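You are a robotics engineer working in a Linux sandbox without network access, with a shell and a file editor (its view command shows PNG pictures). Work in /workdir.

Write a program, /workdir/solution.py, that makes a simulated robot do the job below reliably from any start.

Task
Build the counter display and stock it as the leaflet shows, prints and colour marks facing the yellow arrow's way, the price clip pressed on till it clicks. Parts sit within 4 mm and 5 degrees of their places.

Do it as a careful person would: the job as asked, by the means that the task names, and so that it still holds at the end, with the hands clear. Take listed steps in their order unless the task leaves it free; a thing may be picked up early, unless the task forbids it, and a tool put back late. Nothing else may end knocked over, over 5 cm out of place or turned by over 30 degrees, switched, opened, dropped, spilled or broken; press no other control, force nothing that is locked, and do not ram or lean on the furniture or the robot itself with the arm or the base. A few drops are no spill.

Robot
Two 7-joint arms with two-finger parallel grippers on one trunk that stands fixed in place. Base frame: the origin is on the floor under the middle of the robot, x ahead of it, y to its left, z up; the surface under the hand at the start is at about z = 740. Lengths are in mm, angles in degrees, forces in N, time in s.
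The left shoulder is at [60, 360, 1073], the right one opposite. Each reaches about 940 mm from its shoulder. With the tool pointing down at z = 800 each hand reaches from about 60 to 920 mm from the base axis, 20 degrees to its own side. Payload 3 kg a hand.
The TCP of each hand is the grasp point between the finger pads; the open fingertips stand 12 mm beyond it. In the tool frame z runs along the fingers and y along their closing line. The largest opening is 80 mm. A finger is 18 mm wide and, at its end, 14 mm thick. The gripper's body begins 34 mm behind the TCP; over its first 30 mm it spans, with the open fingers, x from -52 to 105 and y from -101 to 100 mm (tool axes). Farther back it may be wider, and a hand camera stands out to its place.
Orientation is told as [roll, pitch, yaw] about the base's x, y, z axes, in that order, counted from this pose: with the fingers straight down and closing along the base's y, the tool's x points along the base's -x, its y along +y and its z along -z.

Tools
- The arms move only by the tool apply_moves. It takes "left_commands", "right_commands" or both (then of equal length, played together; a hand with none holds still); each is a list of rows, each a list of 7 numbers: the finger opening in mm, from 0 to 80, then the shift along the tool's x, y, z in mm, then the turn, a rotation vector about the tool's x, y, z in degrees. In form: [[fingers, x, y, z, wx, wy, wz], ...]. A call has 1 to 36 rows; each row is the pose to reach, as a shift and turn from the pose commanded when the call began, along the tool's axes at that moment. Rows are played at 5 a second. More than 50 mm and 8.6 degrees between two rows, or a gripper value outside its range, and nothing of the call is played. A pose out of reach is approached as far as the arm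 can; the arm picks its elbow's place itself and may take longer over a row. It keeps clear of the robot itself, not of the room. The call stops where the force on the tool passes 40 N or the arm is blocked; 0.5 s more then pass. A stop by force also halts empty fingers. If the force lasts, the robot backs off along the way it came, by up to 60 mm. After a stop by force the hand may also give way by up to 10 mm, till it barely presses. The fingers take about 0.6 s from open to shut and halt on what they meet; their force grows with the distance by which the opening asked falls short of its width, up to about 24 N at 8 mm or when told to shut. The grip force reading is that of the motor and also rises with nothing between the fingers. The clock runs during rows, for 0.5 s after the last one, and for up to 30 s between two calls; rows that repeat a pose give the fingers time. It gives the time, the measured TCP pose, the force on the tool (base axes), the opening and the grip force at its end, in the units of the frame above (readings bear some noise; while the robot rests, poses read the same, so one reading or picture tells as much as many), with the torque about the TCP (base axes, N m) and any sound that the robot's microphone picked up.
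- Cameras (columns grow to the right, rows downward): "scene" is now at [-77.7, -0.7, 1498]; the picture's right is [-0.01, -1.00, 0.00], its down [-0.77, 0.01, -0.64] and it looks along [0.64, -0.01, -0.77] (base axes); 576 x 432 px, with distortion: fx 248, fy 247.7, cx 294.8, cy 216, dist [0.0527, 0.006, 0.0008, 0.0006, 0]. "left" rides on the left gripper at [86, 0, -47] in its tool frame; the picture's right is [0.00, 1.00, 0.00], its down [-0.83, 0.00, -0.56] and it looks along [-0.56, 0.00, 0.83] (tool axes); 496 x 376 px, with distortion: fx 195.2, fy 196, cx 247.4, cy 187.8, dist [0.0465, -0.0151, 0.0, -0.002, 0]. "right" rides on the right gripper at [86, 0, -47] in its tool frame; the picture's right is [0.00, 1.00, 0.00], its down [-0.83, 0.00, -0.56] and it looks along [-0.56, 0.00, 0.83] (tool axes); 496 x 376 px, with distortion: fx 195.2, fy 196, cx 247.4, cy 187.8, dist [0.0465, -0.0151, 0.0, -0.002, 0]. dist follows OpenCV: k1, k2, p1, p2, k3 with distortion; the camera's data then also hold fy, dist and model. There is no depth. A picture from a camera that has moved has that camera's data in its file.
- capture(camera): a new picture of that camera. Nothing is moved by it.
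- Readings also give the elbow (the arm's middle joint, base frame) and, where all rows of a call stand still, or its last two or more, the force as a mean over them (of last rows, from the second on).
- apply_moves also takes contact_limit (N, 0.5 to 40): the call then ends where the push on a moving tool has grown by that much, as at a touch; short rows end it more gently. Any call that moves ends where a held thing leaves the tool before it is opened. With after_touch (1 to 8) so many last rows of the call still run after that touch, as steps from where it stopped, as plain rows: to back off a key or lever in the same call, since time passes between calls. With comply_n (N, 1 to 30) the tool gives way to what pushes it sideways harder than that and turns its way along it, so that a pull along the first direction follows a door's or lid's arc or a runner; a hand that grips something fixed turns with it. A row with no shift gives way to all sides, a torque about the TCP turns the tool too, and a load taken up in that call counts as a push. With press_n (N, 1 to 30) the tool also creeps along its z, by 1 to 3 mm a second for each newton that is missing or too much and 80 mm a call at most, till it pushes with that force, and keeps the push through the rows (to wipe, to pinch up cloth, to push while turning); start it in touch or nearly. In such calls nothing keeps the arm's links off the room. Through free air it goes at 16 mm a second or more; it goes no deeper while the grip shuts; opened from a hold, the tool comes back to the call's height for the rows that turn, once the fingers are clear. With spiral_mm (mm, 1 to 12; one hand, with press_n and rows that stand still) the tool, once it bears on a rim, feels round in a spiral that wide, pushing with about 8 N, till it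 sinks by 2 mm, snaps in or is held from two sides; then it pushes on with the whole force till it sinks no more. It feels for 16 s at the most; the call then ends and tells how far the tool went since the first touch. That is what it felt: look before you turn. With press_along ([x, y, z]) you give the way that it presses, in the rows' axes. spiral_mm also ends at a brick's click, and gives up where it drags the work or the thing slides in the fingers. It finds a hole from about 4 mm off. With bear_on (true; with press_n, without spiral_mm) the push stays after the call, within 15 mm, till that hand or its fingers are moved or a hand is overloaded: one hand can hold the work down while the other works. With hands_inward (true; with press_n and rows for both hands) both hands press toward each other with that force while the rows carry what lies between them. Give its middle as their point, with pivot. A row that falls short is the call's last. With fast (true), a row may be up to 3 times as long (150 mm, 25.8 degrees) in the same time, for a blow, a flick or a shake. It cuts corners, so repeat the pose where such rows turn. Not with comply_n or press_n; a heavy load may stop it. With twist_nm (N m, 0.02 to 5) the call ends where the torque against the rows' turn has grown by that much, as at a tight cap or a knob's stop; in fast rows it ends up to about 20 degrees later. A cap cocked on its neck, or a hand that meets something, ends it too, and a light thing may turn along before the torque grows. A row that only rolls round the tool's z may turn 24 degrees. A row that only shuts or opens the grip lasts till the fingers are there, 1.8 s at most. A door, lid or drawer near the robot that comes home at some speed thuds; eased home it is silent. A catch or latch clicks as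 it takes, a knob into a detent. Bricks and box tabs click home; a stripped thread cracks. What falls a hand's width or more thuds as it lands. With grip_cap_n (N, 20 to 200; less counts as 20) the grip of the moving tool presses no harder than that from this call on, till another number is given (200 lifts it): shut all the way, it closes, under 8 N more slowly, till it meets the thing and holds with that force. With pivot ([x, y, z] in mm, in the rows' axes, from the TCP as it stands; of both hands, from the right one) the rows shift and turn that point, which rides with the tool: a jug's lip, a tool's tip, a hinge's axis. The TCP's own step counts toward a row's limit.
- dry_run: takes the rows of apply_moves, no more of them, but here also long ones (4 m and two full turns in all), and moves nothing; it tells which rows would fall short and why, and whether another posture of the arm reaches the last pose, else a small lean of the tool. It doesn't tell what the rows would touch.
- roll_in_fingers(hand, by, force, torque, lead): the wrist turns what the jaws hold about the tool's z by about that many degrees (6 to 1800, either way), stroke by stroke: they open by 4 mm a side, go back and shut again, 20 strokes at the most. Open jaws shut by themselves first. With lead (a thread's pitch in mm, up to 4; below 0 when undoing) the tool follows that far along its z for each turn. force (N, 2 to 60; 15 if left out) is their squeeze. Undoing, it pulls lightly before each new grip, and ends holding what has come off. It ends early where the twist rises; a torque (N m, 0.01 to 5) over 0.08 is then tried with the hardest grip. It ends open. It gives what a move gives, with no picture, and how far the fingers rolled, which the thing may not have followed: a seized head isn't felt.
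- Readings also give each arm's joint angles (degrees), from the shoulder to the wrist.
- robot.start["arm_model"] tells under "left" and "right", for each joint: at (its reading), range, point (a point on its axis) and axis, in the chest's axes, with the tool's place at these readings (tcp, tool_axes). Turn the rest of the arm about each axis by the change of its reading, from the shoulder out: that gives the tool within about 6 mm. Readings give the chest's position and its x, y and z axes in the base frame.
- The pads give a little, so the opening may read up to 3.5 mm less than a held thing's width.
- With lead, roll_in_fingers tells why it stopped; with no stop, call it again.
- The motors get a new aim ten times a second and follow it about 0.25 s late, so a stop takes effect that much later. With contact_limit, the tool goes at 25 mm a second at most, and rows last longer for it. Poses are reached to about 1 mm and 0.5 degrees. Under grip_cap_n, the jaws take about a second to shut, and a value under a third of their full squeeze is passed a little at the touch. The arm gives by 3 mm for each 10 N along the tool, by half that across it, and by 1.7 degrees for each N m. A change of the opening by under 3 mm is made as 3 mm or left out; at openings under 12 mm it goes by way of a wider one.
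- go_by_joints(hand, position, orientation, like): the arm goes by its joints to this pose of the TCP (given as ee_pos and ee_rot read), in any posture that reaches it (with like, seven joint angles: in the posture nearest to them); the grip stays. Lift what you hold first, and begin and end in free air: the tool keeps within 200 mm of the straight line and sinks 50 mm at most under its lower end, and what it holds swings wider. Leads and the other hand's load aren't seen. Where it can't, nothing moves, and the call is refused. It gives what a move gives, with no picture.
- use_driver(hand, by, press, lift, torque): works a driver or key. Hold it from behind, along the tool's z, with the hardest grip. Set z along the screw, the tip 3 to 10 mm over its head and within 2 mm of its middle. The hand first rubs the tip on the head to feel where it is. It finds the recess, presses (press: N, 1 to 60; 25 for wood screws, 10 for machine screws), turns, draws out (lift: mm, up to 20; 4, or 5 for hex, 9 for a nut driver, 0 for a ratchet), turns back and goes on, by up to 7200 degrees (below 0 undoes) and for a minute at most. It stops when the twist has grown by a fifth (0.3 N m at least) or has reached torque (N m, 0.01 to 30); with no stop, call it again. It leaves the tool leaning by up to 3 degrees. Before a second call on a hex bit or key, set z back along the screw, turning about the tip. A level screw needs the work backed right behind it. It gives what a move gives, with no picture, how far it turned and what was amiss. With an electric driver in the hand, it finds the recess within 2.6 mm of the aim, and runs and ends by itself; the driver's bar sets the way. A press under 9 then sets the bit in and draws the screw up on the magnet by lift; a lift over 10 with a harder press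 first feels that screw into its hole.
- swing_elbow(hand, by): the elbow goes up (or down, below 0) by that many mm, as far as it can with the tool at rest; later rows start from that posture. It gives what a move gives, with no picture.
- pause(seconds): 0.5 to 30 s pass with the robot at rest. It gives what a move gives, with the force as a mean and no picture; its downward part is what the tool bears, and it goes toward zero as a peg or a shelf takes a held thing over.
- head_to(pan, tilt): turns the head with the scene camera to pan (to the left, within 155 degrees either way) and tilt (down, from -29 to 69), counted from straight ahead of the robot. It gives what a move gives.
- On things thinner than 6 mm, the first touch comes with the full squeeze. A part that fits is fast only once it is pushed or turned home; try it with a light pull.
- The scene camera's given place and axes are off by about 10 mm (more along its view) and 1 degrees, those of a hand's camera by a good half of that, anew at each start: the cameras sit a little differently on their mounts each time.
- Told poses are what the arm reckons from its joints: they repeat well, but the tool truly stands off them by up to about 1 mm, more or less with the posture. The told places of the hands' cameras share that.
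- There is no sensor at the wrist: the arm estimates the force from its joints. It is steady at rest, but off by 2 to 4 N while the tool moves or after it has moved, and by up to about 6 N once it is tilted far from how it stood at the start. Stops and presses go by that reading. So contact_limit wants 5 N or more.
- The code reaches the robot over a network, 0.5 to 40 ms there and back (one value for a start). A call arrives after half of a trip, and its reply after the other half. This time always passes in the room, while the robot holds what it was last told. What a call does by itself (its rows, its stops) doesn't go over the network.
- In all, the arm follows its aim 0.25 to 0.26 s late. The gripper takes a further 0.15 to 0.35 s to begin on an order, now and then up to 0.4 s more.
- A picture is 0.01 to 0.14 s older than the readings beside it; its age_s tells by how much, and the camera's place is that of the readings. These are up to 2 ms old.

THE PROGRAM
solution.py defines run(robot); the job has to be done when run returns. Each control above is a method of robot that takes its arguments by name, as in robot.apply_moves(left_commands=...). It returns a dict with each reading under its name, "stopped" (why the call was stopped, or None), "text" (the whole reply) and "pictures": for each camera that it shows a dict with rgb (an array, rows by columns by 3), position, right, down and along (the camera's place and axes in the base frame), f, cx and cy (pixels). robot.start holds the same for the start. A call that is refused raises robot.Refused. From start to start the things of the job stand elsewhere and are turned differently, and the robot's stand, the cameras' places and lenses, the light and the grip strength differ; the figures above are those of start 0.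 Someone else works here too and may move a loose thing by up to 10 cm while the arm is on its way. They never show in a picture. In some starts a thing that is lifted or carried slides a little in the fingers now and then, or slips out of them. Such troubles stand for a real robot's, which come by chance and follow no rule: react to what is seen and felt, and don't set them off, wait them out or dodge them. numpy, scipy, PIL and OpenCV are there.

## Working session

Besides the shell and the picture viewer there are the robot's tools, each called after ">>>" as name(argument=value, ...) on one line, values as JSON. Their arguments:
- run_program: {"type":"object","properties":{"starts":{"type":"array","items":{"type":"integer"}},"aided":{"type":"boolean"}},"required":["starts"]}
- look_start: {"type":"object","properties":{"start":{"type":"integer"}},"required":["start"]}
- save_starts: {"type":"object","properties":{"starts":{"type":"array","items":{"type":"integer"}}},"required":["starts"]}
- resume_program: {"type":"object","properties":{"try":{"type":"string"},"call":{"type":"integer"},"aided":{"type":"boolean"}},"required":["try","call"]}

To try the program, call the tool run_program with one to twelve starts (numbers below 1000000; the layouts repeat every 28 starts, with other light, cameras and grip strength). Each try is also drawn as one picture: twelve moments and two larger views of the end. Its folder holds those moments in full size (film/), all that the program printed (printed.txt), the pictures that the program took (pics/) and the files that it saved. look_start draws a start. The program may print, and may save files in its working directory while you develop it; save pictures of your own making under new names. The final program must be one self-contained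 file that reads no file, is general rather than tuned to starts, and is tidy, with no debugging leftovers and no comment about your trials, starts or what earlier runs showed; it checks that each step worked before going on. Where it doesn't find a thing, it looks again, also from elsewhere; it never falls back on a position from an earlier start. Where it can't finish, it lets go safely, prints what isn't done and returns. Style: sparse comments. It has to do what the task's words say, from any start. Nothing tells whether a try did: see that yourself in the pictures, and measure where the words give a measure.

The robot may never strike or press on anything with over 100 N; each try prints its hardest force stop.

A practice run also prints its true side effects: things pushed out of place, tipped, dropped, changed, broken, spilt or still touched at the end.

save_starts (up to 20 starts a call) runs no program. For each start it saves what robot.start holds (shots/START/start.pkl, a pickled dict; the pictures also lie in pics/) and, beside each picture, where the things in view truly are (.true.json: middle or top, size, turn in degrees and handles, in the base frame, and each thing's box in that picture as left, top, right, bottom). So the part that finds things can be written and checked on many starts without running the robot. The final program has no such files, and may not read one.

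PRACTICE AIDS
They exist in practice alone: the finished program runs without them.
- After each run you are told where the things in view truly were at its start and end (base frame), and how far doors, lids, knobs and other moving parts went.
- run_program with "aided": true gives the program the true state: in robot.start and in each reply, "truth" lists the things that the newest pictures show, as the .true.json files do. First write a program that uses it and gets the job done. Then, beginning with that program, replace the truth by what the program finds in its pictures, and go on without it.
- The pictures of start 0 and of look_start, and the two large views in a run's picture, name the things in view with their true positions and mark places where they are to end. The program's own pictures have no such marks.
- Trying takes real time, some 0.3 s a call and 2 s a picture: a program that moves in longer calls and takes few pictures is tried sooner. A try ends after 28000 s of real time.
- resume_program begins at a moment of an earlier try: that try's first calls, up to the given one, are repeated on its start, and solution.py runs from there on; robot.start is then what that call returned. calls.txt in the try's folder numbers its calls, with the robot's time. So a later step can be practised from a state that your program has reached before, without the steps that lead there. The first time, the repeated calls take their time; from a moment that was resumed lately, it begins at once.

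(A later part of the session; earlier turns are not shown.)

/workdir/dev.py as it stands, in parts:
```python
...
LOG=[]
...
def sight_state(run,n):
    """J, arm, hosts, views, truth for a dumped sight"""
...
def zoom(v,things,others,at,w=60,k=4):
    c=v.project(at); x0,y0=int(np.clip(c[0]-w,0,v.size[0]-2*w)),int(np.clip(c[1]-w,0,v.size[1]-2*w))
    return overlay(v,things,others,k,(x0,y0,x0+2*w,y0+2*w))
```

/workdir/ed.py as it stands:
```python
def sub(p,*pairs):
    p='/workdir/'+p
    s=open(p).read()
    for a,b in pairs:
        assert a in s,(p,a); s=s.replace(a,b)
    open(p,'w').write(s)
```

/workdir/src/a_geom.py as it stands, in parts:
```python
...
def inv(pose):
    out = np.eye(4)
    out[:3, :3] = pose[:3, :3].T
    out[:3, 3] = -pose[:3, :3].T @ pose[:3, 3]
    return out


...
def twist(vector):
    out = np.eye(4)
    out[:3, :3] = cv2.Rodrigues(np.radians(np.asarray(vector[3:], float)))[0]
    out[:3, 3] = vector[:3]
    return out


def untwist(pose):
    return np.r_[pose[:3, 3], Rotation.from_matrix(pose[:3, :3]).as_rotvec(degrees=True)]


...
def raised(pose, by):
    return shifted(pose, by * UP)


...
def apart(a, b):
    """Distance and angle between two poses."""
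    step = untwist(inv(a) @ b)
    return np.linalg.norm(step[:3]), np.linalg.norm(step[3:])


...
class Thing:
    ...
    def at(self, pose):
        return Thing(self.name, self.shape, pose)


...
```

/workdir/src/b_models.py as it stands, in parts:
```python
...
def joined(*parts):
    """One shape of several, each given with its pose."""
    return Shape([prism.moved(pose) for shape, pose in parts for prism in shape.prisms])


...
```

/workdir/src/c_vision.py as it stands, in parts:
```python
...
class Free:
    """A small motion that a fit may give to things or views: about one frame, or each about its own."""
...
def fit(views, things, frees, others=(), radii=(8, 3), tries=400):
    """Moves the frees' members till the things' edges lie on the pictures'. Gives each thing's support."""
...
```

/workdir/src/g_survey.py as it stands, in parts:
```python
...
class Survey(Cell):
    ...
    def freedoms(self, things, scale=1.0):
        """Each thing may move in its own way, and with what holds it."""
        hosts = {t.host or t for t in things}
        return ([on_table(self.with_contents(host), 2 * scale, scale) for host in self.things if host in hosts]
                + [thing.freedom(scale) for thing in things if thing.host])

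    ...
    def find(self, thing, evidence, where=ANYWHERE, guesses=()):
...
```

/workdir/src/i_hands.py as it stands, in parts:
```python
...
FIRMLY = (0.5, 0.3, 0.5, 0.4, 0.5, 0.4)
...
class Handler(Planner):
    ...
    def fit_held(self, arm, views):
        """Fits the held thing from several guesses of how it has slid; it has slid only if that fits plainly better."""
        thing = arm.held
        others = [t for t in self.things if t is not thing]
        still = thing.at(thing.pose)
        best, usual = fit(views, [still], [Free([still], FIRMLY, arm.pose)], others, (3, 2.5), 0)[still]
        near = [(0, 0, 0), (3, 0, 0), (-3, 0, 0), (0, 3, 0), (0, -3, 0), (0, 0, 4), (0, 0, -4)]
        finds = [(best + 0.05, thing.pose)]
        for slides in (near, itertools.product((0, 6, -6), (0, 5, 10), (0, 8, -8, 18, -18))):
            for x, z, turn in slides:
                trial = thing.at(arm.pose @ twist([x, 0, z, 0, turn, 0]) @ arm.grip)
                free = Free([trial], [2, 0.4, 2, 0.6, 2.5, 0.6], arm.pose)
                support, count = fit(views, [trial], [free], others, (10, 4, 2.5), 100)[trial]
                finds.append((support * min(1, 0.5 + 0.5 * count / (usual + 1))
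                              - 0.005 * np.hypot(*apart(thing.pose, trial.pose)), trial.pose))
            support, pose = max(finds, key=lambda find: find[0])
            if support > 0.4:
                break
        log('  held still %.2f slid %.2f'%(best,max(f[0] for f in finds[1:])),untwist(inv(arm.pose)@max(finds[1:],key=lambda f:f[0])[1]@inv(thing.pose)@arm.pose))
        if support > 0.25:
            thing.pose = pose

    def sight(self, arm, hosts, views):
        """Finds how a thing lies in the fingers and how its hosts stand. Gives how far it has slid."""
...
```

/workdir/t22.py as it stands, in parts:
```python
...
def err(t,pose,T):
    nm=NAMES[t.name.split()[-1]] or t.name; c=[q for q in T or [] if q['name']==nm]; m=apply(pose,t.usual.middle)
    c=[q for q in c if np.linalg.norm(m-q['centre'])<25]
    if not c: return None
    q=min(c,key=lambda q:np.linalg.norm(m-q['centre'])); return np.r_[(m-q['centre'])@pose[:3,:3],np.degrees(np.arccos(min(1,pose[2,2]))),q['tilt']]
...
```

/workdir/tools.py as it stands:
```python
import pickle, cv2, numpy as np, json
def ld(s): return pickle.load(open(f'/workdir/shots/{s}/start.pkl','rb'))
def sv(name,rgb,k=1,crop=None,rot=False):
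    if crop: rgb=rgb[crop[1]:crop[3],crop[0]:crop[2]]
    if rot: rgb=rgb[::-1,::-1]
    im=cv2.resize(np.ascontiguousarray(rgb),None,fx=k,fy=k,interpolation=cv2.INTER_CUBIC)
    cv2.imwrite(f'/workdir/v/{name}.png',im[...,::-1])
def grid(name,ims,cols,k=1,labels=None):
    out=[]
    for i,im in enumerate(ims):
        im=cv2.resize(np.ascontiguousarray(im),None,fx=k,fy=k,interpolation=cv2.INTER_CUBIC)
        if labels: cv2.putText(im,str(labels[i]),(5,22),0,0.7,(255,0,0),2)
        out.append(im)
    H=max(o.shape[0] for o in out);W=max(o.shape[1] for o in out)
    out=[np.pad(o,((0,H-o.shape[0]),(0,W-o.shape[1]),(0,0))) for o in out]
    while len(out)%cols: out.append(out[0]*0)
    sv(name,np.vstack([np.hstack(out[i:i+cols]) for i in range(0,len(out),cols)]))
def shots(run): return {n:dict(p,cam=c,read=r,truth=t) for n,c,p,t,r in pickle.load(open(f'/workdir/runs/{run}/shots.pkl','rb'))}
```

View /workdir/v/a.png

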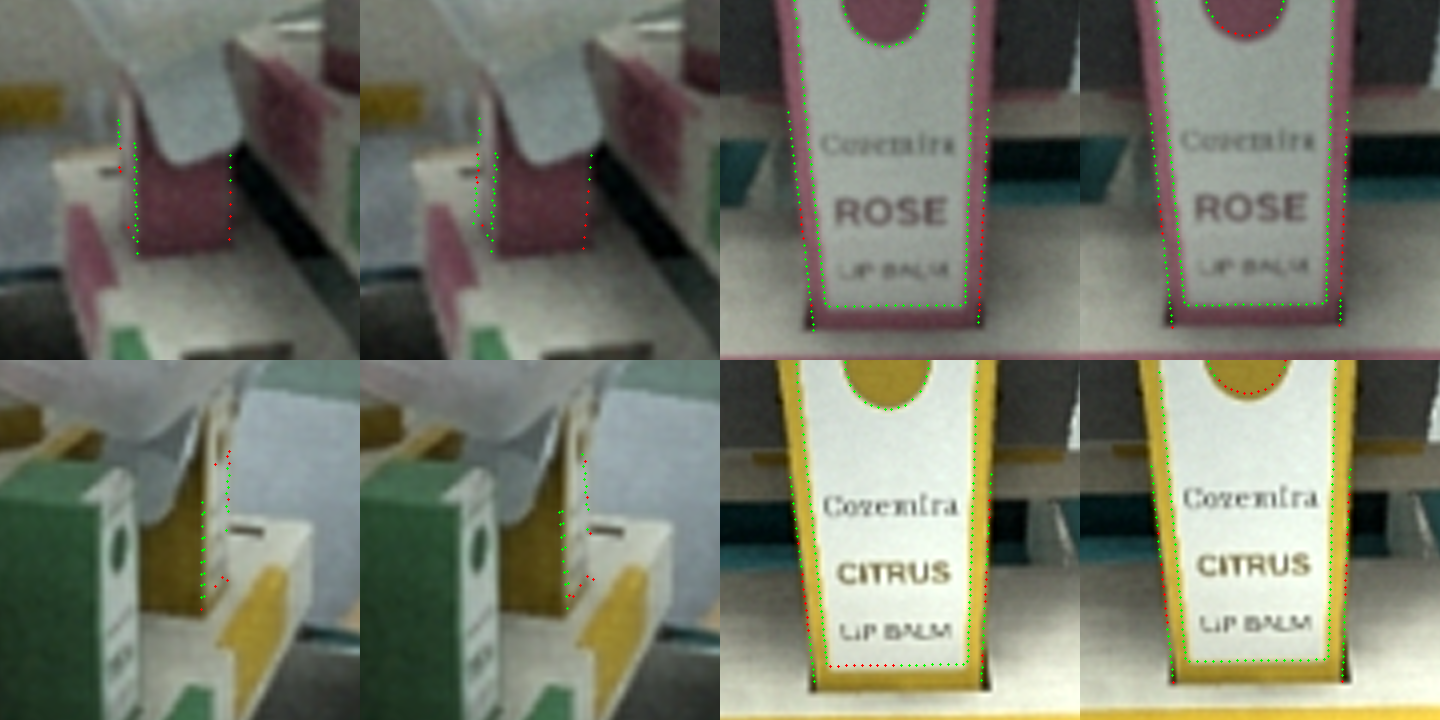

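```bash
cd /workdir && python - <<'E'
from ed import sub
sub('src/i_hands.py',
("""        near = [(0, 0, 0), (3, 0, 0), (-3, 0, 0), (0, 3, 0), (0, -3, 0), (0, 0, 4), (0, 0, -4)]
        finds = [(best + 0.05, thing.pose)]
        for slides in (near, itertools.product((0, 6, -6), (0, 5, 10), (0, 8, -8, 18, -18))):
            for x, z, turn in slides:
                trial = thing.at(arm.pose @ twist([x, 0, z, 0, turn, 0]) @ arm.grip)
""","""        near = [(0, down, 0) for down in range(-4, 21, 4)] + [(3, 0, 0), (-3, 0, 0), (0, 2, 4), (0, 2, -4)]
        finds = [(best + 0.05, thing.pose)]
        for slides in (near, itertools.product((0, 5, -5), (-10, 0, 5, 10, 16), (0, 8, -8, 18, -18))):
            for aside, down, turn in slides:
                trial = thing.at(raised(arm.pose @ twist([aside, 0, 0, 0, turn, 0]) @ arm.grip, -down))
"""),
("""                finds.append((support * min(1, 0.5 + 0.5 * count / (usual + 1))
                              - 0.005 * np.hypot(*apart(thing.pose, trial.pose)), trial.pose))
            support, pose = max(finds, key=lambda find: find[0])
            if support > 0.4:
""","""                shift, tilt = apart(thing.pose, trial.pose)
                doubt = 0.004 * np.hypot(shift, tilt) + min(tilt, 4.5) * 1.2 / thing.shape.radius
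                finds.append((support * min(1, 0.5 + 0.5 * count / (usual + 1)) - doubt, trial.pose))
            support, pose = max(finds, key=lambda find: find[0])
            if support > 0.45:
"""))
E
cat > t24.py <<'E'
from dev import *
from t22 import err
import sys
rng=np.random.default_rng(int(sys.argv[2]))
fs=sorted(glob.glob('/workdir/runs/029*/sight_*.pkl'))[int(sys.argv[2])::int(sys.argv[3])]
mode=sys.argv[1]; S=collections.defaultdict(list)
for f in fs:
    run,n=f.split('/')[-2],int(f[-7:-4])
    J,arm,hosts,views,T,d=sight_state(run,n); t=arm.held
    if t is J.clip: continue
    seated=t.pose[2,3]<0
    s=np.zeros(2)
    if mode=='slide':
        s=np.array([rng.uniform(2,18),rng.choice([0,1])*rng.uniform(-10,10)])
        t.pose=raised(arm.pose@twist([0,0,0,0,-s[1],0])@arm.grip,s[0]); arm.grip=inv(arm.pose)@t.pose
    t0=time.time(); LOG.clear()
    try: J.sight(arm,hosts,views)
    except Moved as m: print(run,n,'moved'); continue
    e=err(t,t.pose,T)
    if e is None: print(run,n,t.name,'no truth'); continue
    bad=np.linalg.norm(e[:3])>2.2 or abs(e[3]-e[4])>2.5
    S[t.name.split()[-1]].append((bad,time.time()-t0))
    if bad: print(run[4:],n,t.name,len(views),s.round(0),e.round(1),LOG[0][:40])
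for k,v in S.items(): v=np.array(v); print(k,len(v),int(v[:,0].sum()),'%.1fs'%v[:,1].mean(),end='; ')
E
(python t24.py none 0 3 > o1.txt 2>&1 &  python t24.py slide 1 3 > o2.txt 2>&1; wait); cat o1.txt; echo; echo ----; cat o2.txt
```

```text
029_start11 70 green cream no truth
029_start11 78 yellow cream no truth
start11 88 green serum 2 [0. 0.] [-2.1  1.5  0.   0.8  1. ]   held still 0.52 slid 0.43 [ 0.15  0.97
start11 122 yellow lip balm 2 [0. 0.] [-1.4  0.3 15.   0.2  1. ]   held still 0.37 slid 0.36 [ 4.49  0.18
start11 128 yellow lip balm 2 [0. 0.] [-1.1  0.3 13.7  0.2  0. ]   held still 0.40 slid 0.36 [-0.05  0.02
start11 134 yellow lip balm 2 [0. 0.] [-1.1  0.9 13.2  0.3  0. ]   held still 0.41 slid 0.40 [-0.07 -0.03
029_start12 78 yellow cream no truth
029_start13 74 green cream no truth
029_start15 74 green cream no truth
029_start15 86 yellow cream no truth
start15 139 header 2 [0. 0.] [ 1.1  0.7 -2.2  0.3  1. ]   held still 0.76 slid 0.75 [ 0.29  0.03
029_start16 70 green cream no truth
029_start16 78 yellow cream no truth
start16 104 pink lip balm 2 [0. 0.] [ 0.3  1.2 -0.7  0.7  4. ]   held still 0.74 slid 0.73 [ 0.09  0.01
start8 61 cream tier 1 [0. 0.] [ 1.6 -1.7 -0.1  0.8  0. ]   held still 0.70 slid 0.69 [-0.15  0.36
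029_start8 82 green cream no truth
029_start8 90 yellow cream no truth
wing 9 0 1.2s; brace 4 0 1.2s; tier 16 1 1.5s; serum 12 1 1.5s; balm 16 4 1.8s; cream 3 0 0.9s; header 4 1 1.7s; topper 4 0 0.8s; 
----
029_start11 72 green cream no truth
start11 82 pink serum 2 [ 5. -0.] [-2.4  1.   1.2  1.5  1. ]   held still 0.29 slid 0.43 [-1.95  0.99
start11 108 green lip balm 2 [14. -0.] [-0.3  0.  -1.   4.6  0. ]   held still 0.33 slid 0.47 [ 4.04 -0.03
start11 116 green lip balm 2 [5. 9.] [0.2 4.4 2.5 8.9 1. ]   held still 0.47 slid 0.50 [ 1.78  0.01
start11 124 yellow lip balm 2 [10.  0.] [-0.8  0.6 24.8  0.5  1. ]   held still 0.34 slid 0.35 [ 0.19  0.03
029_start11 130 yellow lip balm no truth
029_start11 136 yellow lip balm no truth
start12 63 pink cream 1 [4. 6.] [-0.1 -2.3  1.1  0.4  0. ]   held still 0.38 slid 0.69 [ 2.42 -0.05
029_start12 72 green cream no truth
029_start12 80 yellow cream no truth
start12 108 green lip balm 2 [6. 3.] [0.3 0.8 5.7 2.7 0. ]   held still 0.44 slid 0.48 [ 1.59 -0.28
start12 116 yellow lip balm 2 [14.  0.] [-0.3  0.9 13.3  0.2  0. ]   held still 0.37 slid 0.40 [ 1.22 -0.03
start13 42 brace 2 [4. 0.] [ 0.  -0.4  3.1  0.7  0. ]   held still 0.45 slid 0.48 [-1.23  0.12
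029_start13 78 yellow cream no truth
start13 96 yellow serum 2 [ 3. -7.] [-1.9  0.5  0.7  5.8  0. ]   held still 0.33 slid 0.35 [ 1.47  0.43
start13 104 pink lip balm 2 [ 8. -4.] [0.2 0.3 8.7 5.  0. ]   held still 0.38 slid 0.48 [-3.25  0.06
start13 114 yellow lip balm 2 [13. -2.] [-0.4  0.9 12.8  1.6  1. ]   held still 0.38 slid 0.41 [ 2.48  0.73
029_start15 76 green cream no truth
029_start15 118 green lip balm no truth
029_start16 72 green cream no truth
start16 90 green serum 2 [15.  5.] [ 1.1  0.3 -0.1  3.4  0. ]   held still 0.12 slid 0.40 [ 6.38 -0.06
start16 108 green lip balm 2 [17. -0.] [ 0.9  1.2 17.3  0.3  0. ]   held still 0.33 slid 0.35 [ 4.41 -0.08
start8 47 lip balm tier 1 [13.  0.] [ 2.3 -1.4 -0.   0.9  0. ]   held still 0.12 slid 0.62 [-0.06  0.3 
start8 76 pink cream 2 [14.  3.] [-0.4  0.3 13.5  1.9  0. ]   held still 0.64 slid 0.68 [ 3.08  0.25
029_start8 84 green cream no truth
start8 112 pink lip balm 2 [14. -6.] [-0.3 -0.5 13.5  4.9  0. ]   held still 0.46 slid 0.43 [ 1.38 -0.21
wing 7 0 4.0s; brace 6 1 1.3s; tier 13 1 1.4s; cream 6 2 2.0s; serum 12 3 4.3s; balm 15 9 2.9s; topper 2 0 0.8s; header 5 0 1.7s; 
```

```bash
cd /workdir && cat > t25.py <<'E'
from dev import *
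ims=[]
for run,n,ds in (('029_start11',122,(0,14)),('029_start12',116,(0,-14))):
    J,arm,hosts,views,T,d=sight_state(run,n)
    t=arm.held; p0=t.pose
    wob=[Free([v],[1,1,1,.15,.15,.15]) for v in views if v.camera!=arm.name]
    fit(views,hosts,[*J.freedoms(hosts),*wob],J.things,(9,4))
    others=[o for o in J.things if o is not t]
    for dn in range(-16,21,2):
        s=t.at(raised(p0,-dn)); r=fit(views,[s],[Free([s],[2,.4,2,.6,2.5,.6],arm.pose)],others,(10,4,2.5),100)[s]
        s2=t.at(raised(p0,-dn)); r2=fit(views,[s2],[Free([s2],[1,.4,1.5,.5,1,.5],arm.pose)],others,(5,2.5),50)[s2]
        print(dn,'%.2f/%d'%r,untwist(inv(p0)@s.pose).round(1),'   %.2f/%d'%r2,untwist(inv(p0)@s2.pose).round(1))
    for v in views:
        for dn in ds: th=t.at(raised(p0,-dn)); ims.append(zoom(v,[th],others,t.middle,w=90 if v.camera==arm.name else 45,k=2 if v.camera==arm.name else 4))
grid('a',ims,4,1)
E
python t25.py
```

```text
-16 0.34/173 [-0.1 -0.2 16.2 -2.5  0.  -0.1]    0.33/173 [-0.1  0.7 16.1 -0.5  0.  -0. ]
-14 0.36/193 [ 0.1 -0.5 14.1 -2.6 -0.2 -0.1]    0.33/192 [ 0.   0.6 13.3 -0.6 -0.1 -0. ]
-12 0.36/197 [ 0.1 -0.5 12.1 -2.6 -0.2 -0.1]    0.33/195 [ 0.   0.5 11.9 -0.6 -0.1 -0. ]
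-10 0.38/208 [ 0.1 -0.5  8.6 -2.5 -0.2 -0.1]    0.36/209 [ 0.1  0.2  9.4 -0.9 -0.2 -0. ]
-8 0.38/206 [ 0.1 -0.5  6.5 -2.3 -0.2 -0.1]    0.37/210 [ 0.1  0.2  6.7 -0.9 -0.2 -0. ]
-6 0.38/207 [ 0.1 -0.5  6.4 -2.4 -0.2 -0.1]    0.37/208 [ 0.1  0.3  6.6 -0.8 -0.2 -0. ]
-4 0.38/207 [ 0.1 -0.5  6.4 -2.4 -0.2 -0.1]    0.37/210 [ 0.1  0.1  3.8 -1.  -0.2 -0. ]
-2 0.40/250 [ 0.1 -1.2 -0.2 -2.8 -0.2 -0.1]    0.35/218 [ 0.1  0.1  1.6 -0.9 -0.2 -0. ]
0 0.40/248 [ 0.1 -1.2 -0.2 -2.8 -0.2 -0.1]    0.38/227 [ 0.1  0.  -0.  -1.  -0.2 -0. ]
2 0.39/224 [ 0.1 -0.7 -1.2 -2.3 -0.2 -0. ]    0.39/207 [ 0.   0.2 -2.8 -0.8 -0.1 -0. ]
4 0.40/211 [ 0.1 -0.7 -3.  -2.2 -0.1 -0. ]    0.40/207 [ 0.1  0.2 -2.8 -0.8 -0.2 -0. ]
6 0.37/234 [ 0.   0.3 -9.7 -0.7 -0.1 -0. ]    0.33/241 [ 0.   0.4 -6.8 -0.5 -0.1 -0. ]
8 0.35/246 [ 0.   0.2 -9.7 -0.8 -0.1 -0. ]    0.37/232 [ 0.   0.5 -9.6 -0.4 -0.1  0. ]
10 0.40/226 [ -0.   -1.9 -13.1  -2.8   0.   -0.1]    0.34/247 [ 0.   0.4 -9.6 -0.3 -0.1  0. ]
12 0.45/229 [  0.   -1.7 -15.   -2.2  -0.   -0.2]    0.36/243 [  0.    0.5 -11.   -0.3  -0.1  -0. ]
14 0.42/247 [  0.   -1.7 -15.   -2.2  -0.1  -0.2]    0.40/242 [ -0.1  -2.  -15.1  -2.2   0.   -0.1]
16 0.43/246 [  0.   -1.6 -15.1  -2.2  -0.1  -0.2]    0.42/249 [ -0.   -1.5 -15.2  -1.7  -0.   -0.1]
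18 0.43/247 [  0.1  -1.6 -15.2  -2.1  -0.1  -0.2]    0.41/249 [  0.1  -0.1 -16.6  -0.7  -0.2  -0.1]
20 0.44/195 [  0.2   2.7 -19.7   2.   -0.2   0. ]    0.33/239 [  0.   -1.7 -20.3  -2.   -0.1  -0.1]
-16 0.39/211 [ 0.1  0.  13.9 -1.8 -0.3  0. ]    0.40/205 [ 0.1  0.5 14.2 -0.6 -0.2 -0. ]
-14 0.38/238 [ 0.1 -0.  13.4 -2.2 -0.3  0. ]    0.38/236 [ 0.1  0.8 13.6 -0.5 -0.2 -0. ]
-12 0.38/238 [ 0.1 -0.  13.4 -2.2 -0.3  0. ]    0.35/229 [ 0.1  0.7 12.3 -0.1 -0.1 -0. ]
-10 0.47/208 [ 0.1  0.5  7.4 -0.7 -0.1 -0. ]    0.35/225 [ 0.1  0.6  9.6 -0.4 -0.1 -0. ]
-8 0.47/206 [ 0.1  0.4  7.4 -0.8 -0.1 -0. ]    0.47/212 [ 0.   0.7  7.5 -0.2 -0.1 -0. ]
-6 0.47/206 [ 0.1  0.3  7.4 -1.  -0.1 -0. ]    0.38/211 [ 0.   0.4  6.  -0.3 -0.1 -0. ]
-4 0.50/187 [ 0.   0.3  1.2 -0.8 -0.1 -0. ]    0.39/206 [ 0.   0.5  4.8 -0.3 -0.1 -0. ]
-2 0.48/198 [ 0.  -0.2 -0.  -0.6 -0.  -0.1]    0.51/190 [ 0.  -0.1 -0.  -0.5 -0.  -0.1]
0 0.48/199 [ 0.  -0.1 -0.  -0.5 -0.  -0.1]    0.48/198 [ 0.  -0.1 -0.  -0.5 -0.  -0.1]
2 0.49/197 [ 0.  -0.3 -0.  -0.6 -0.  -0.1]    0.48/196 [-0.   0.9 -3.7  0.1 -0.  -0. ]
4 0.47/165 [ 0.2 -5.3 -5.8 -7.2 -0.3  0.1]    0.48/192 [-0.   0.8 -3.8 -0.  -0.  -0. ]
6 0.47/195 [-0.   0.5 -3.9 -0.6 -0.  -0. ]    0.39/181 [-0.   0.8 -5.1  0.  -0.  -0. ]
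8 0.45/144 [ 0.   0.3 -7.5 -0.7 -0.  -0. ]    0.45/144 [ 0.   0.8 -7.6  0.  -0.  -0. ]
10 0.42/128 [  0.    0.7 -11.8  -0.   -0.1  -0. ]    0.42/134 [  0.    0.7 -10.2   0.   -0.   -0. ]
12 0.41/128 [  0.    1.2 -13.    0.5  -0.1  -0. ]    0.42/129 [  0.1   0.5 -12.   -0.1  -0.1  -0. ]
14 0.40/115 [ -0.    1.6 -17.6   1.   -0.   -0. ]    0.42/121 [  0.    0.9 -14.1   0.2  -0.1  -0. ]
16 0.41/116 [  0.1  -0.2 -18.1  -0.8  -0.1   0. ]    0.41/115 [  0.    1.  -17.7   0.4  -0.   -0. ]
18 0.41/115 [  0.1  -0.2 -18.2  -0.9  -0.1   0. ]    0.41/116 [  0.    0.6 -17.9   0.   -0.   -0. ]
20 0.41/115 [  0.   -0.2 -18.2  -0.9  -0.1   0. ]    0.38/109 [  0.    0.7 -19.9   0.1  -0.   -0. ]
```

View /workdir/v/a.png

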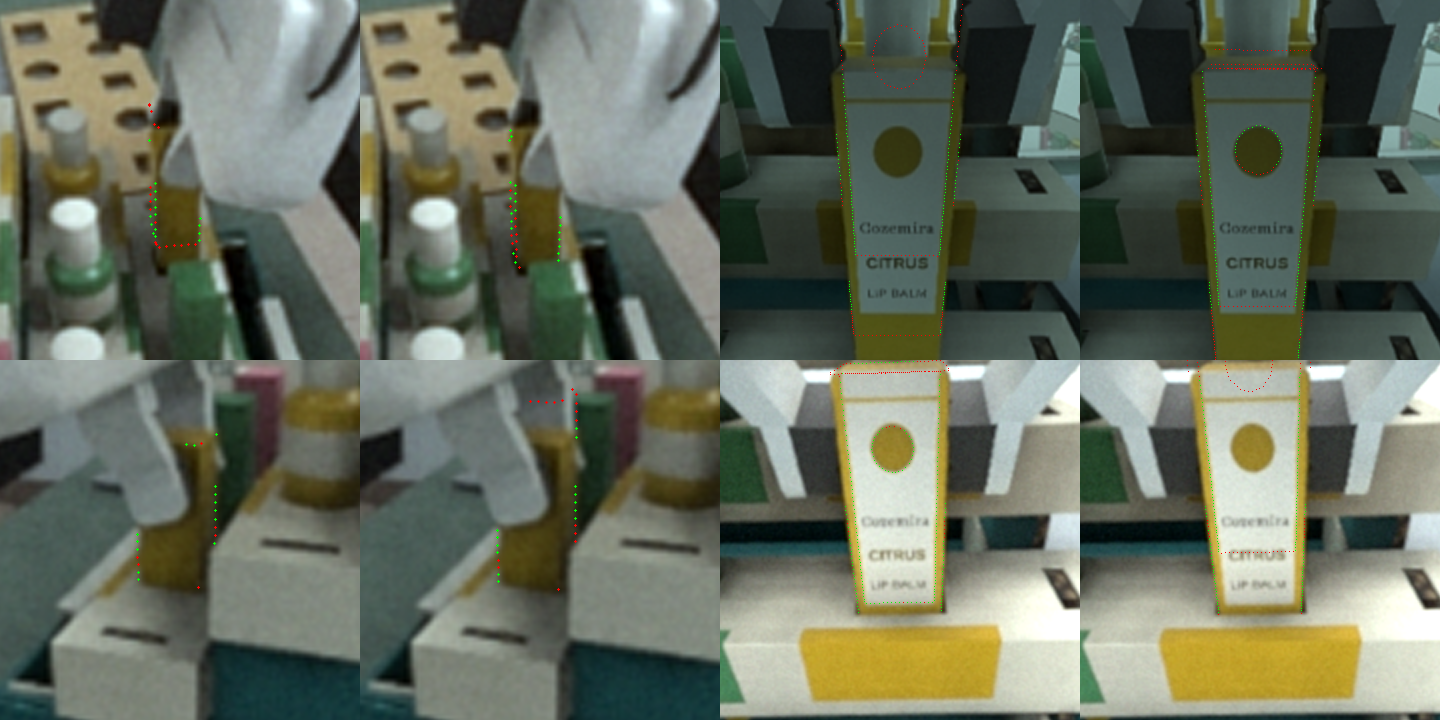

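```bash
cd /workdir && cat src/b_models.py | sed -n 1,152p | grep -n -A28 "def carton" ; grep -n "def decal\|def disc\|def patch\|def box\|def prism\|def label\|^def " src/a_geom.py src/b_models.py | cut -c1-150; cat > t26.py <<'E'
from dev import *
ims=[]
for run,n in (('029_start12',114),('029_start13',102),('029_start16',68)):
    J,arm,hosts,views,T,d=sight_state(run,n)
    t=arm.held; J.sight(arm,hosts,views); others=[o for o in J.things if o is not t]
    ims.append(zoom(views[-1],[t],others,t.middle,w=125,k=3)[:,125:-125])
grid('a',ims,3,1)
E
python t26.py
```

```text
82:def carton_shape(kind, colour, share=0.415, foot=0.325, strip=4.5):
83-    width, depth, height = SIZES[kind]
84-    u, v = width * share, depth / 2
85-    return Shape([box(-width / 2, width / 2, -v, v, 0, height, colour),
86-                  decal(rectangle(-u, u, height * foot, height), 1, -v, 'label'),
87-                  decal(circle(0, height * 0.825, width * 0.19, 12), 1, -v, colour, 2),
88-                  decal(rectangle(-u, u, -v, strip - v), 2, height, 'label')])
89-
90-
91-def bottle_shape(colour, r=13.8, low=29.6, high=44.4, neck=52.4, cap=8.9, top=77.8):
92-    rings = [(r, 0, low, colour), (r, low, high, 'label'), (r, high, neck, colour), (cap, neck, top, 'label')]
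93-    return Shape([Prism(circle(0, 0, radius), 2, z0, z1, material) for radius, z0, z1, material in rings],
94-                 [(-r, r, -r, r, 0, neck), (-cap, cap, -cap, cap, neck, top)])
95-
96-
97-def goods_shape(kind, colour):
98-    return bottle_shape(colour) if kind == 'serum' else carton_shape(kind, colour)
99-
100-
101-CARD_SLOTS = {'brace': -35.0, 'header': 0.0, 'near wing': 35.0, 'far wing': 70.0}
102-
103-
104-def rack_shape(w=139.5, front=-129.7, back=100.0, fin=-90.0, thick=2.0, left=-5.0, right=115.0, high=25.7,
105-               stand=-80.0, tall=29.0, comb=50.0, wide=8.0, teeth=15.0):
106-    parts = [box(-w, w, front, back, -PLATE, 0, 'plate'), box(left, right, fin - thick, fin + thick, 0, high, 'wood'),
107-             box(stand - 30, stand + 30, fin - thick, fin + thick, 0, tall, 'wood')]
108-    slots = [-52.0, *CARD_SLOTS.values(), 87.0]
109-    for x in (-comb, comb):
110-        parts += [box(x - wide, x + wide, a + 2.5, b - 2.5, 0, teeth, 'wood') for a, b in zip(slots, slots[1:])]
src/a_geom.py:25:def frame(x=0.0, y=0.0, z=0.0, yaw=0.0, pitch=0.0, roll=0.0):
src/a_geom.py:37:def tool(x=0.0, y=0.0, z=0.0, yaw=0.0, pitch=0.0, roll=0.0):
src/a_geom.py:42:def inv(pose):
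src/a_geom.py:49:def apply(pose, points):
src/a_geom.py:53:def twist(vector):
src/a_geom.py:60:def untwist(pose):
src/a_geom.py:64:def shifted(pose, by):
src/a_geom.py:70:def raised(pose, by):
src/a_geom.py:74:def at_height(pose, z):
src/a_geom.py:78:def heading(vector):
src/a_geom.py:82:def wrap(angle):
src/a_geom.py:86:def apart(a, b):
src/a_geom.py:92:def between(a, b, share):
src/a_geom.py:148:def rectangle(u0, u1, v0, v1):
src/a_geom.py:152:def circle(u, v, radius, count=24):
src/a_geom.py:158:def box(x0, x1, y0, y1, z0, z1, material, axis=2, rim=None):
src/a_geom.py:164:def decal(outline, axis, level, material, layer=1):
src/a_geom.py:210:def cast(origin, rays, things):
src/a_geom.py:240:def passes(start, rays, body):
src/a_geom.py:246:def blocks_of(things):
src/a_geom.py:252:def gap_between(first, second, far=40.0):
src/b_models.py:12:def base_shape(w=117.8, d=110.2, h=36.0, wall=3.2, floor=3.0, inner=104.7, lining=2.6, stop=-82.5,
src/b_models.py:26:def wing_shape(front=-93.1, back=93.9, post=54.1, behind=72.9, top=200.0, ledge=89.0, slot=2.7, low=170.0,
src/b_models.py:38:def slotted(height, slot, material, w=123.0, gap=2.4):
src/b_models.py:44:def brace_shape(top=56.0, slot=24.0, w=123.0):
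src/b_models.py:48:def header_shape(top=100.0, slot=24.0, w=123.0, notch=92.0, left=63.0, right=87.0, bar=30.0, low=6.0, high=24.0):
src/b_models.py:55:def topper_shape(r=27.8, face=-5.4, thick=3.0, back=5.5, w=10.0, roof=-2.0, under=-7.0, foot=-25.0, lip=3.0):
src/b_models.py:63:def clip_shape(w=55.0, face=-5.3, back=5.3, plate=3.1, lip=3.1, roof=3.0, drop=23.0, short=14.5):
src/b_models.py:70:def tier_shape(kind, w=123.0, d=23.0, h=26.0, play=0.8, mark=24.0, band=-17.3, slot=3.0, long=11.0):
src/b_models.py:82:def carton_shape(kind, colour, share=0.415, foot=0.325, strip=4.5):
src/b_models.py:91:def bottle_shape(colour, r=13.8, low=29.6, high=44.4, neck=52.4, cap=8.9, top=77.8):
src/b_models.py:97:def goods_shape(kind, colour):
src/b_models.py:104:def rack_shape(w=139.5, front=-129.7, back=100.0, fin=-90.0, thick=2.0, left=-5.0, right=115.0, high=25.7,
src/b_models.py:114:def tray_shape(w=145.0, front=-160.0, back=169.0, u=140.0, near=-155.0, far=-45.0, h=12.0):
src/b_models.py:118:def leaflet_shape():
src/b_models.py:122:def joined(*parts):
src/b_models.py:128:def forearm_shape(length):
src/b_models.py:138:def palm_shape():
src/b_models.py:143:def hand_shape(opening):Traceback (most recent call last):
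  File "/workdir/t26.py", line 4, in <module>
    J,arm,hosts,views,T,d=sight_state(run,n)
                          ~~~~~~~~~~~^^^^^^^
  File "/workdir/dev.py", line 82, in sight_state
    run=glob.glob(f'/workdir/runs/{run}*')[0]; d=pickle.load(open(f'{run}/sight_{n:03d}.pkl','rb')); J=offline(run.split('/')[-1],0); J.things=[]
                                                             ~~~~^^^^^^^^^^^^^^^^^^^^^^^^^^^^^^^^^
FileNotFoundError: [Errno 2] No such file or directory: '/workdir/runs/029_start16/sight_068.pkl'
```

View /workdir/v/a.png

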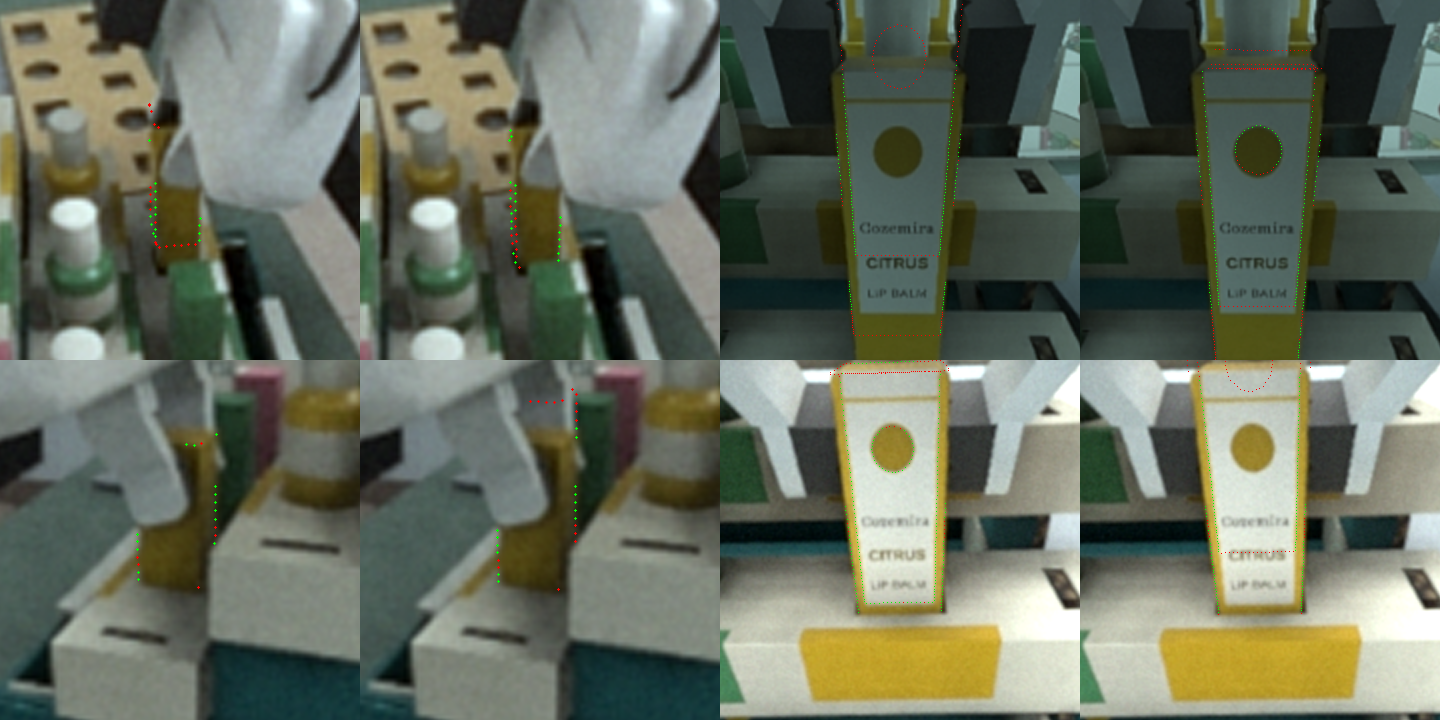

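```bash
cd /workdir && sed -i "s/('029_start16',68)/('029_start12',63)/" t26.py && python t26.py; sed -n 1,11p src/b_models.py; sed -n 98,170p src/a_geom.py
```

```text
# ---------------------------------------------------------------- the parts

SIDE = 111.5
FLOOR = 4.0
POCKETS = {'pink': -66.0, 'green': 0.0, 'yellow': 66.0}
STEPS = {'lip balm': (-68.5, 36.0), 'serum': (-19.5, 72.0), 'cream': (29.5, 108.0)}
SIZES = {'cream': (36.0, 26.0, 84.0), 'serum': (28.0, 28.0, 78.0), 'lip balm': (22.0, 22.0, 72.0)}


COLOURS = {
    'table': (85, 105, 98), 'teal': (44, 102, 104), 'white': (210, 220, 205), 'card': (190, 198, 182),
    'plate': (102, 110, 118), 'wood': (138, 122, 90), 'flute': (74, 66, 52), 'red': (145, 48, 42),
    'pink': (200, 140, 156), 'green': (94, 158, 110), 'yellow': (200, 183, 60), 'hollow': (92, 95, 84),
    'slot': (28, 36, 34), 'clip': (175, 185, 178), 'price': (195, 183, 75), 'paper': (215, 225, 213),
    'hand': (90, 100, 100), 'label': (220, 232, 218), 'letters': (200, 165, 158), 'ink': (62, 58, 24)}
MATERIAL = {name: i for i, name in enumerate(COLOURS)}
PALETTE = np.array(list(COLOURS.values()), np.float32)


class Prism:
    """A convex outline drawn out along one axis."""

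    def __init__(self, outline, axis, low, high, material, rim=None):
        outline = np.array(outline, float)
        count = len(outline)
        across = [i for i in range(3) if i != axis]
        self.corners = np.zeros((2 * count, 3))
        self.corners[:, across] = np.tile(outline, (2, 1))
        self.corners[:, axis] = np.repeat([low, high], count)
        side = np.roll(outline, -1, 0) - outline
        out = side[:, ::-1] * [1, -1] / np.linalg.norm(side, axis=1)[:, None]
        out *= np.sign(((outline - outline.mean(0)) * out).sum(1))[:, None]
        self.normals = np.zeros((count + 2, 3))
        self.normals[:count, across] = out
        self.normals[count:, axis] = -1, 1
        self.offsets = np.r_[(out * outline).sum(1), -low, high]
        self.materials = np.array([MATERIAL[rim or material]] * count + [MATERIAL[material]] * 2)
        self.middle = self.corners.mean(0)
        self.radius = np.linalg.norm(self.corners - self.middle, axis=1).max()
        ring = np.arange(count)
        ahead = np.roll(ring, -1)
        self.round = count > 8
        self.edges = [(a, b, a, count) for a, b in zip(ring, ahead)]
        if high - low > 0.3:
            self.edges += [(a + count, b + count, a, count + 1) for a, b in zip(ring, ahead)]
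            self.edges += [(b, b + count, a, b) for a, b in zip(ring, ahead)]
        else:
            self.edges = [(a, b, count, count + 1) for a, b in zip(ring, ahead)]

    def moved(self, pose):
        out = copy.copy(self)
        out.corners, out.middle = apply(pose, self.corners), apply(pose, self.middle)
        normals = self.normals @ np.linalg.inv(pose[:3, :3])
        lengths = np.linalg.norm(normals, axis=1)
        out.normals = normals / lengths[:, None]
        out.offsets = self.offsets / lengths + out.normals @ pose[:3, 3]
        return out


def rectangle(u0, u1, v0, v1):
    return [(u0, v0), (u1, v0), (u1, v1), (u0, v1)]


def circle(u, v, radius, count=24):
    angles = np.arange(count) * 2 * np.pi / count
    radius *= 1 + (np.pi / count) ** 2 / 3
    return np.c_[u + radius * np.cos(angles), v + radius * np.sin(angles)]


def box(x0, x1, y0, y1, z0, z1, material, axis=2, rim=None):
    spans = [sorted(s) for s in ((x0, x1), (y0, y1), (z0, z1))]
    along = spans.pop(axis)
    return Prism(rectangle(*spans[0], *spans[1]), axis, *along, material, rim)


def decal(outline, axis, level, material, layer=1):
    return Prism(outline, axis, level - 0.04 * layer, level + 0.04 * layer, material)


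class Shape:
    """Prisms for what the cameras see, and blocks (x0, x1, y0, y1, z0, z1) for what a hand can hit."""
```

View /workdir/v/a.png

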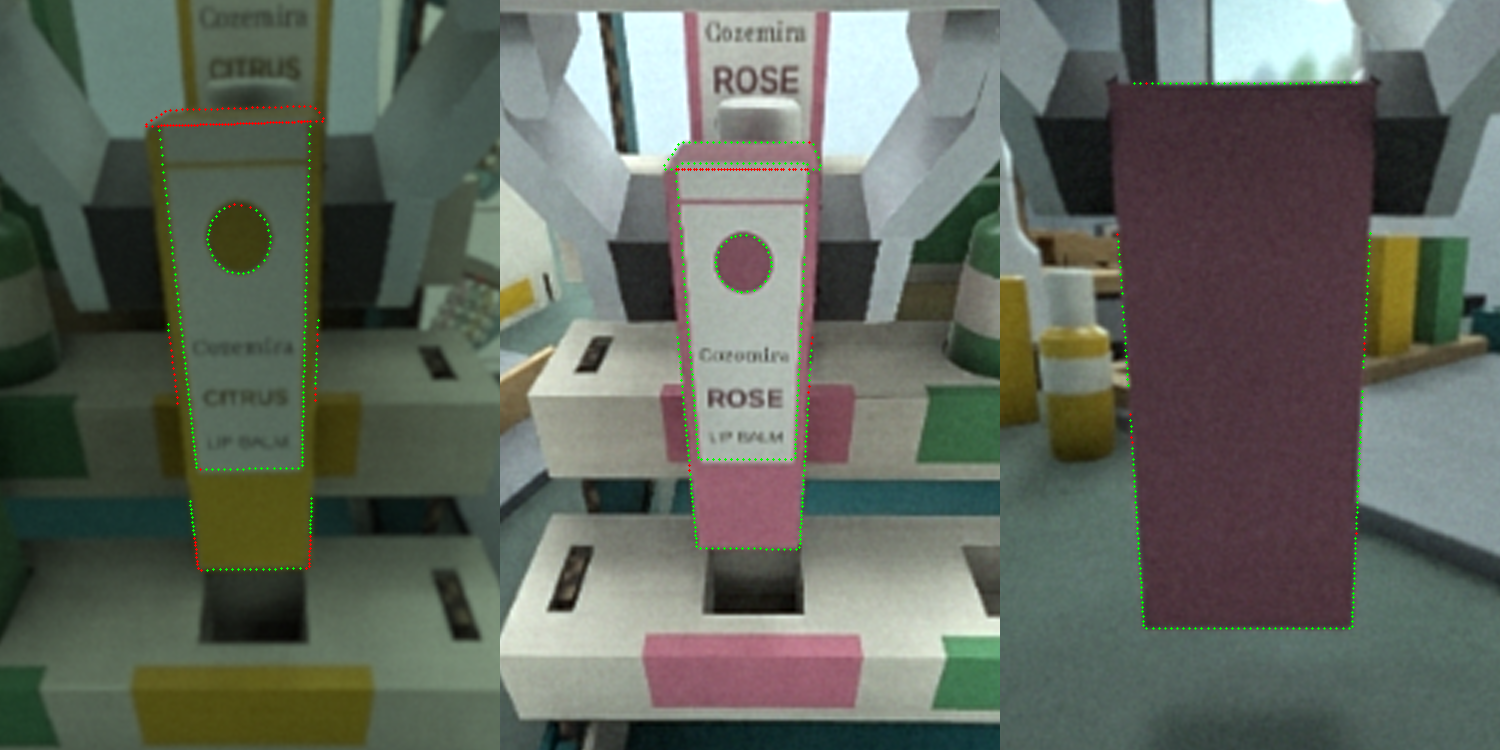

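```bash
cd /workdir && cat > t27.py <<'E'
from dev import *
fs=sorted(glob.glob('/workdir/runs/029*/sight_*.pkl'))[::2]
S=collections.defaultdict(list)
for f in fs:
    run,n=f.split('/')[-2],int(f[-7:-4])
    d=pickle.load(open(f,'rb'))
    if abs(d['shape']-1).max()<1e-6: continue
    J,arm,hosts,views,T,d=sight_state(run,n); t=arm.held; others=[o for o in J.things if o is not t]
    r=[]
    for k in (0,.33,.66,1):
        t.shape=joined((t.usual,np.diag([*(1+k*(d['shape']-1)),1]))); s=t.at(t.pose)
        r.append(fit(views[-1:],[s],[Free([s],FIRMLY,arm.pose)],others,(3,2.5),0)[s][0])
    S[t.name.split()[-1]+str(d['shape'].argmin())].append([*r,d['shape'].min()])
for k,v in S.items(): print(k,len(v),np.mean(v,0))
E
python t27.py
```

```text
tier1 18 [0.7  0.73 0.73 0.71 0.97]
balm0 24 [0.52 0.53 0.54 0.55 0.99]
balm1 1 [0.71 0.71 0.71 0.72 1.  ]
```

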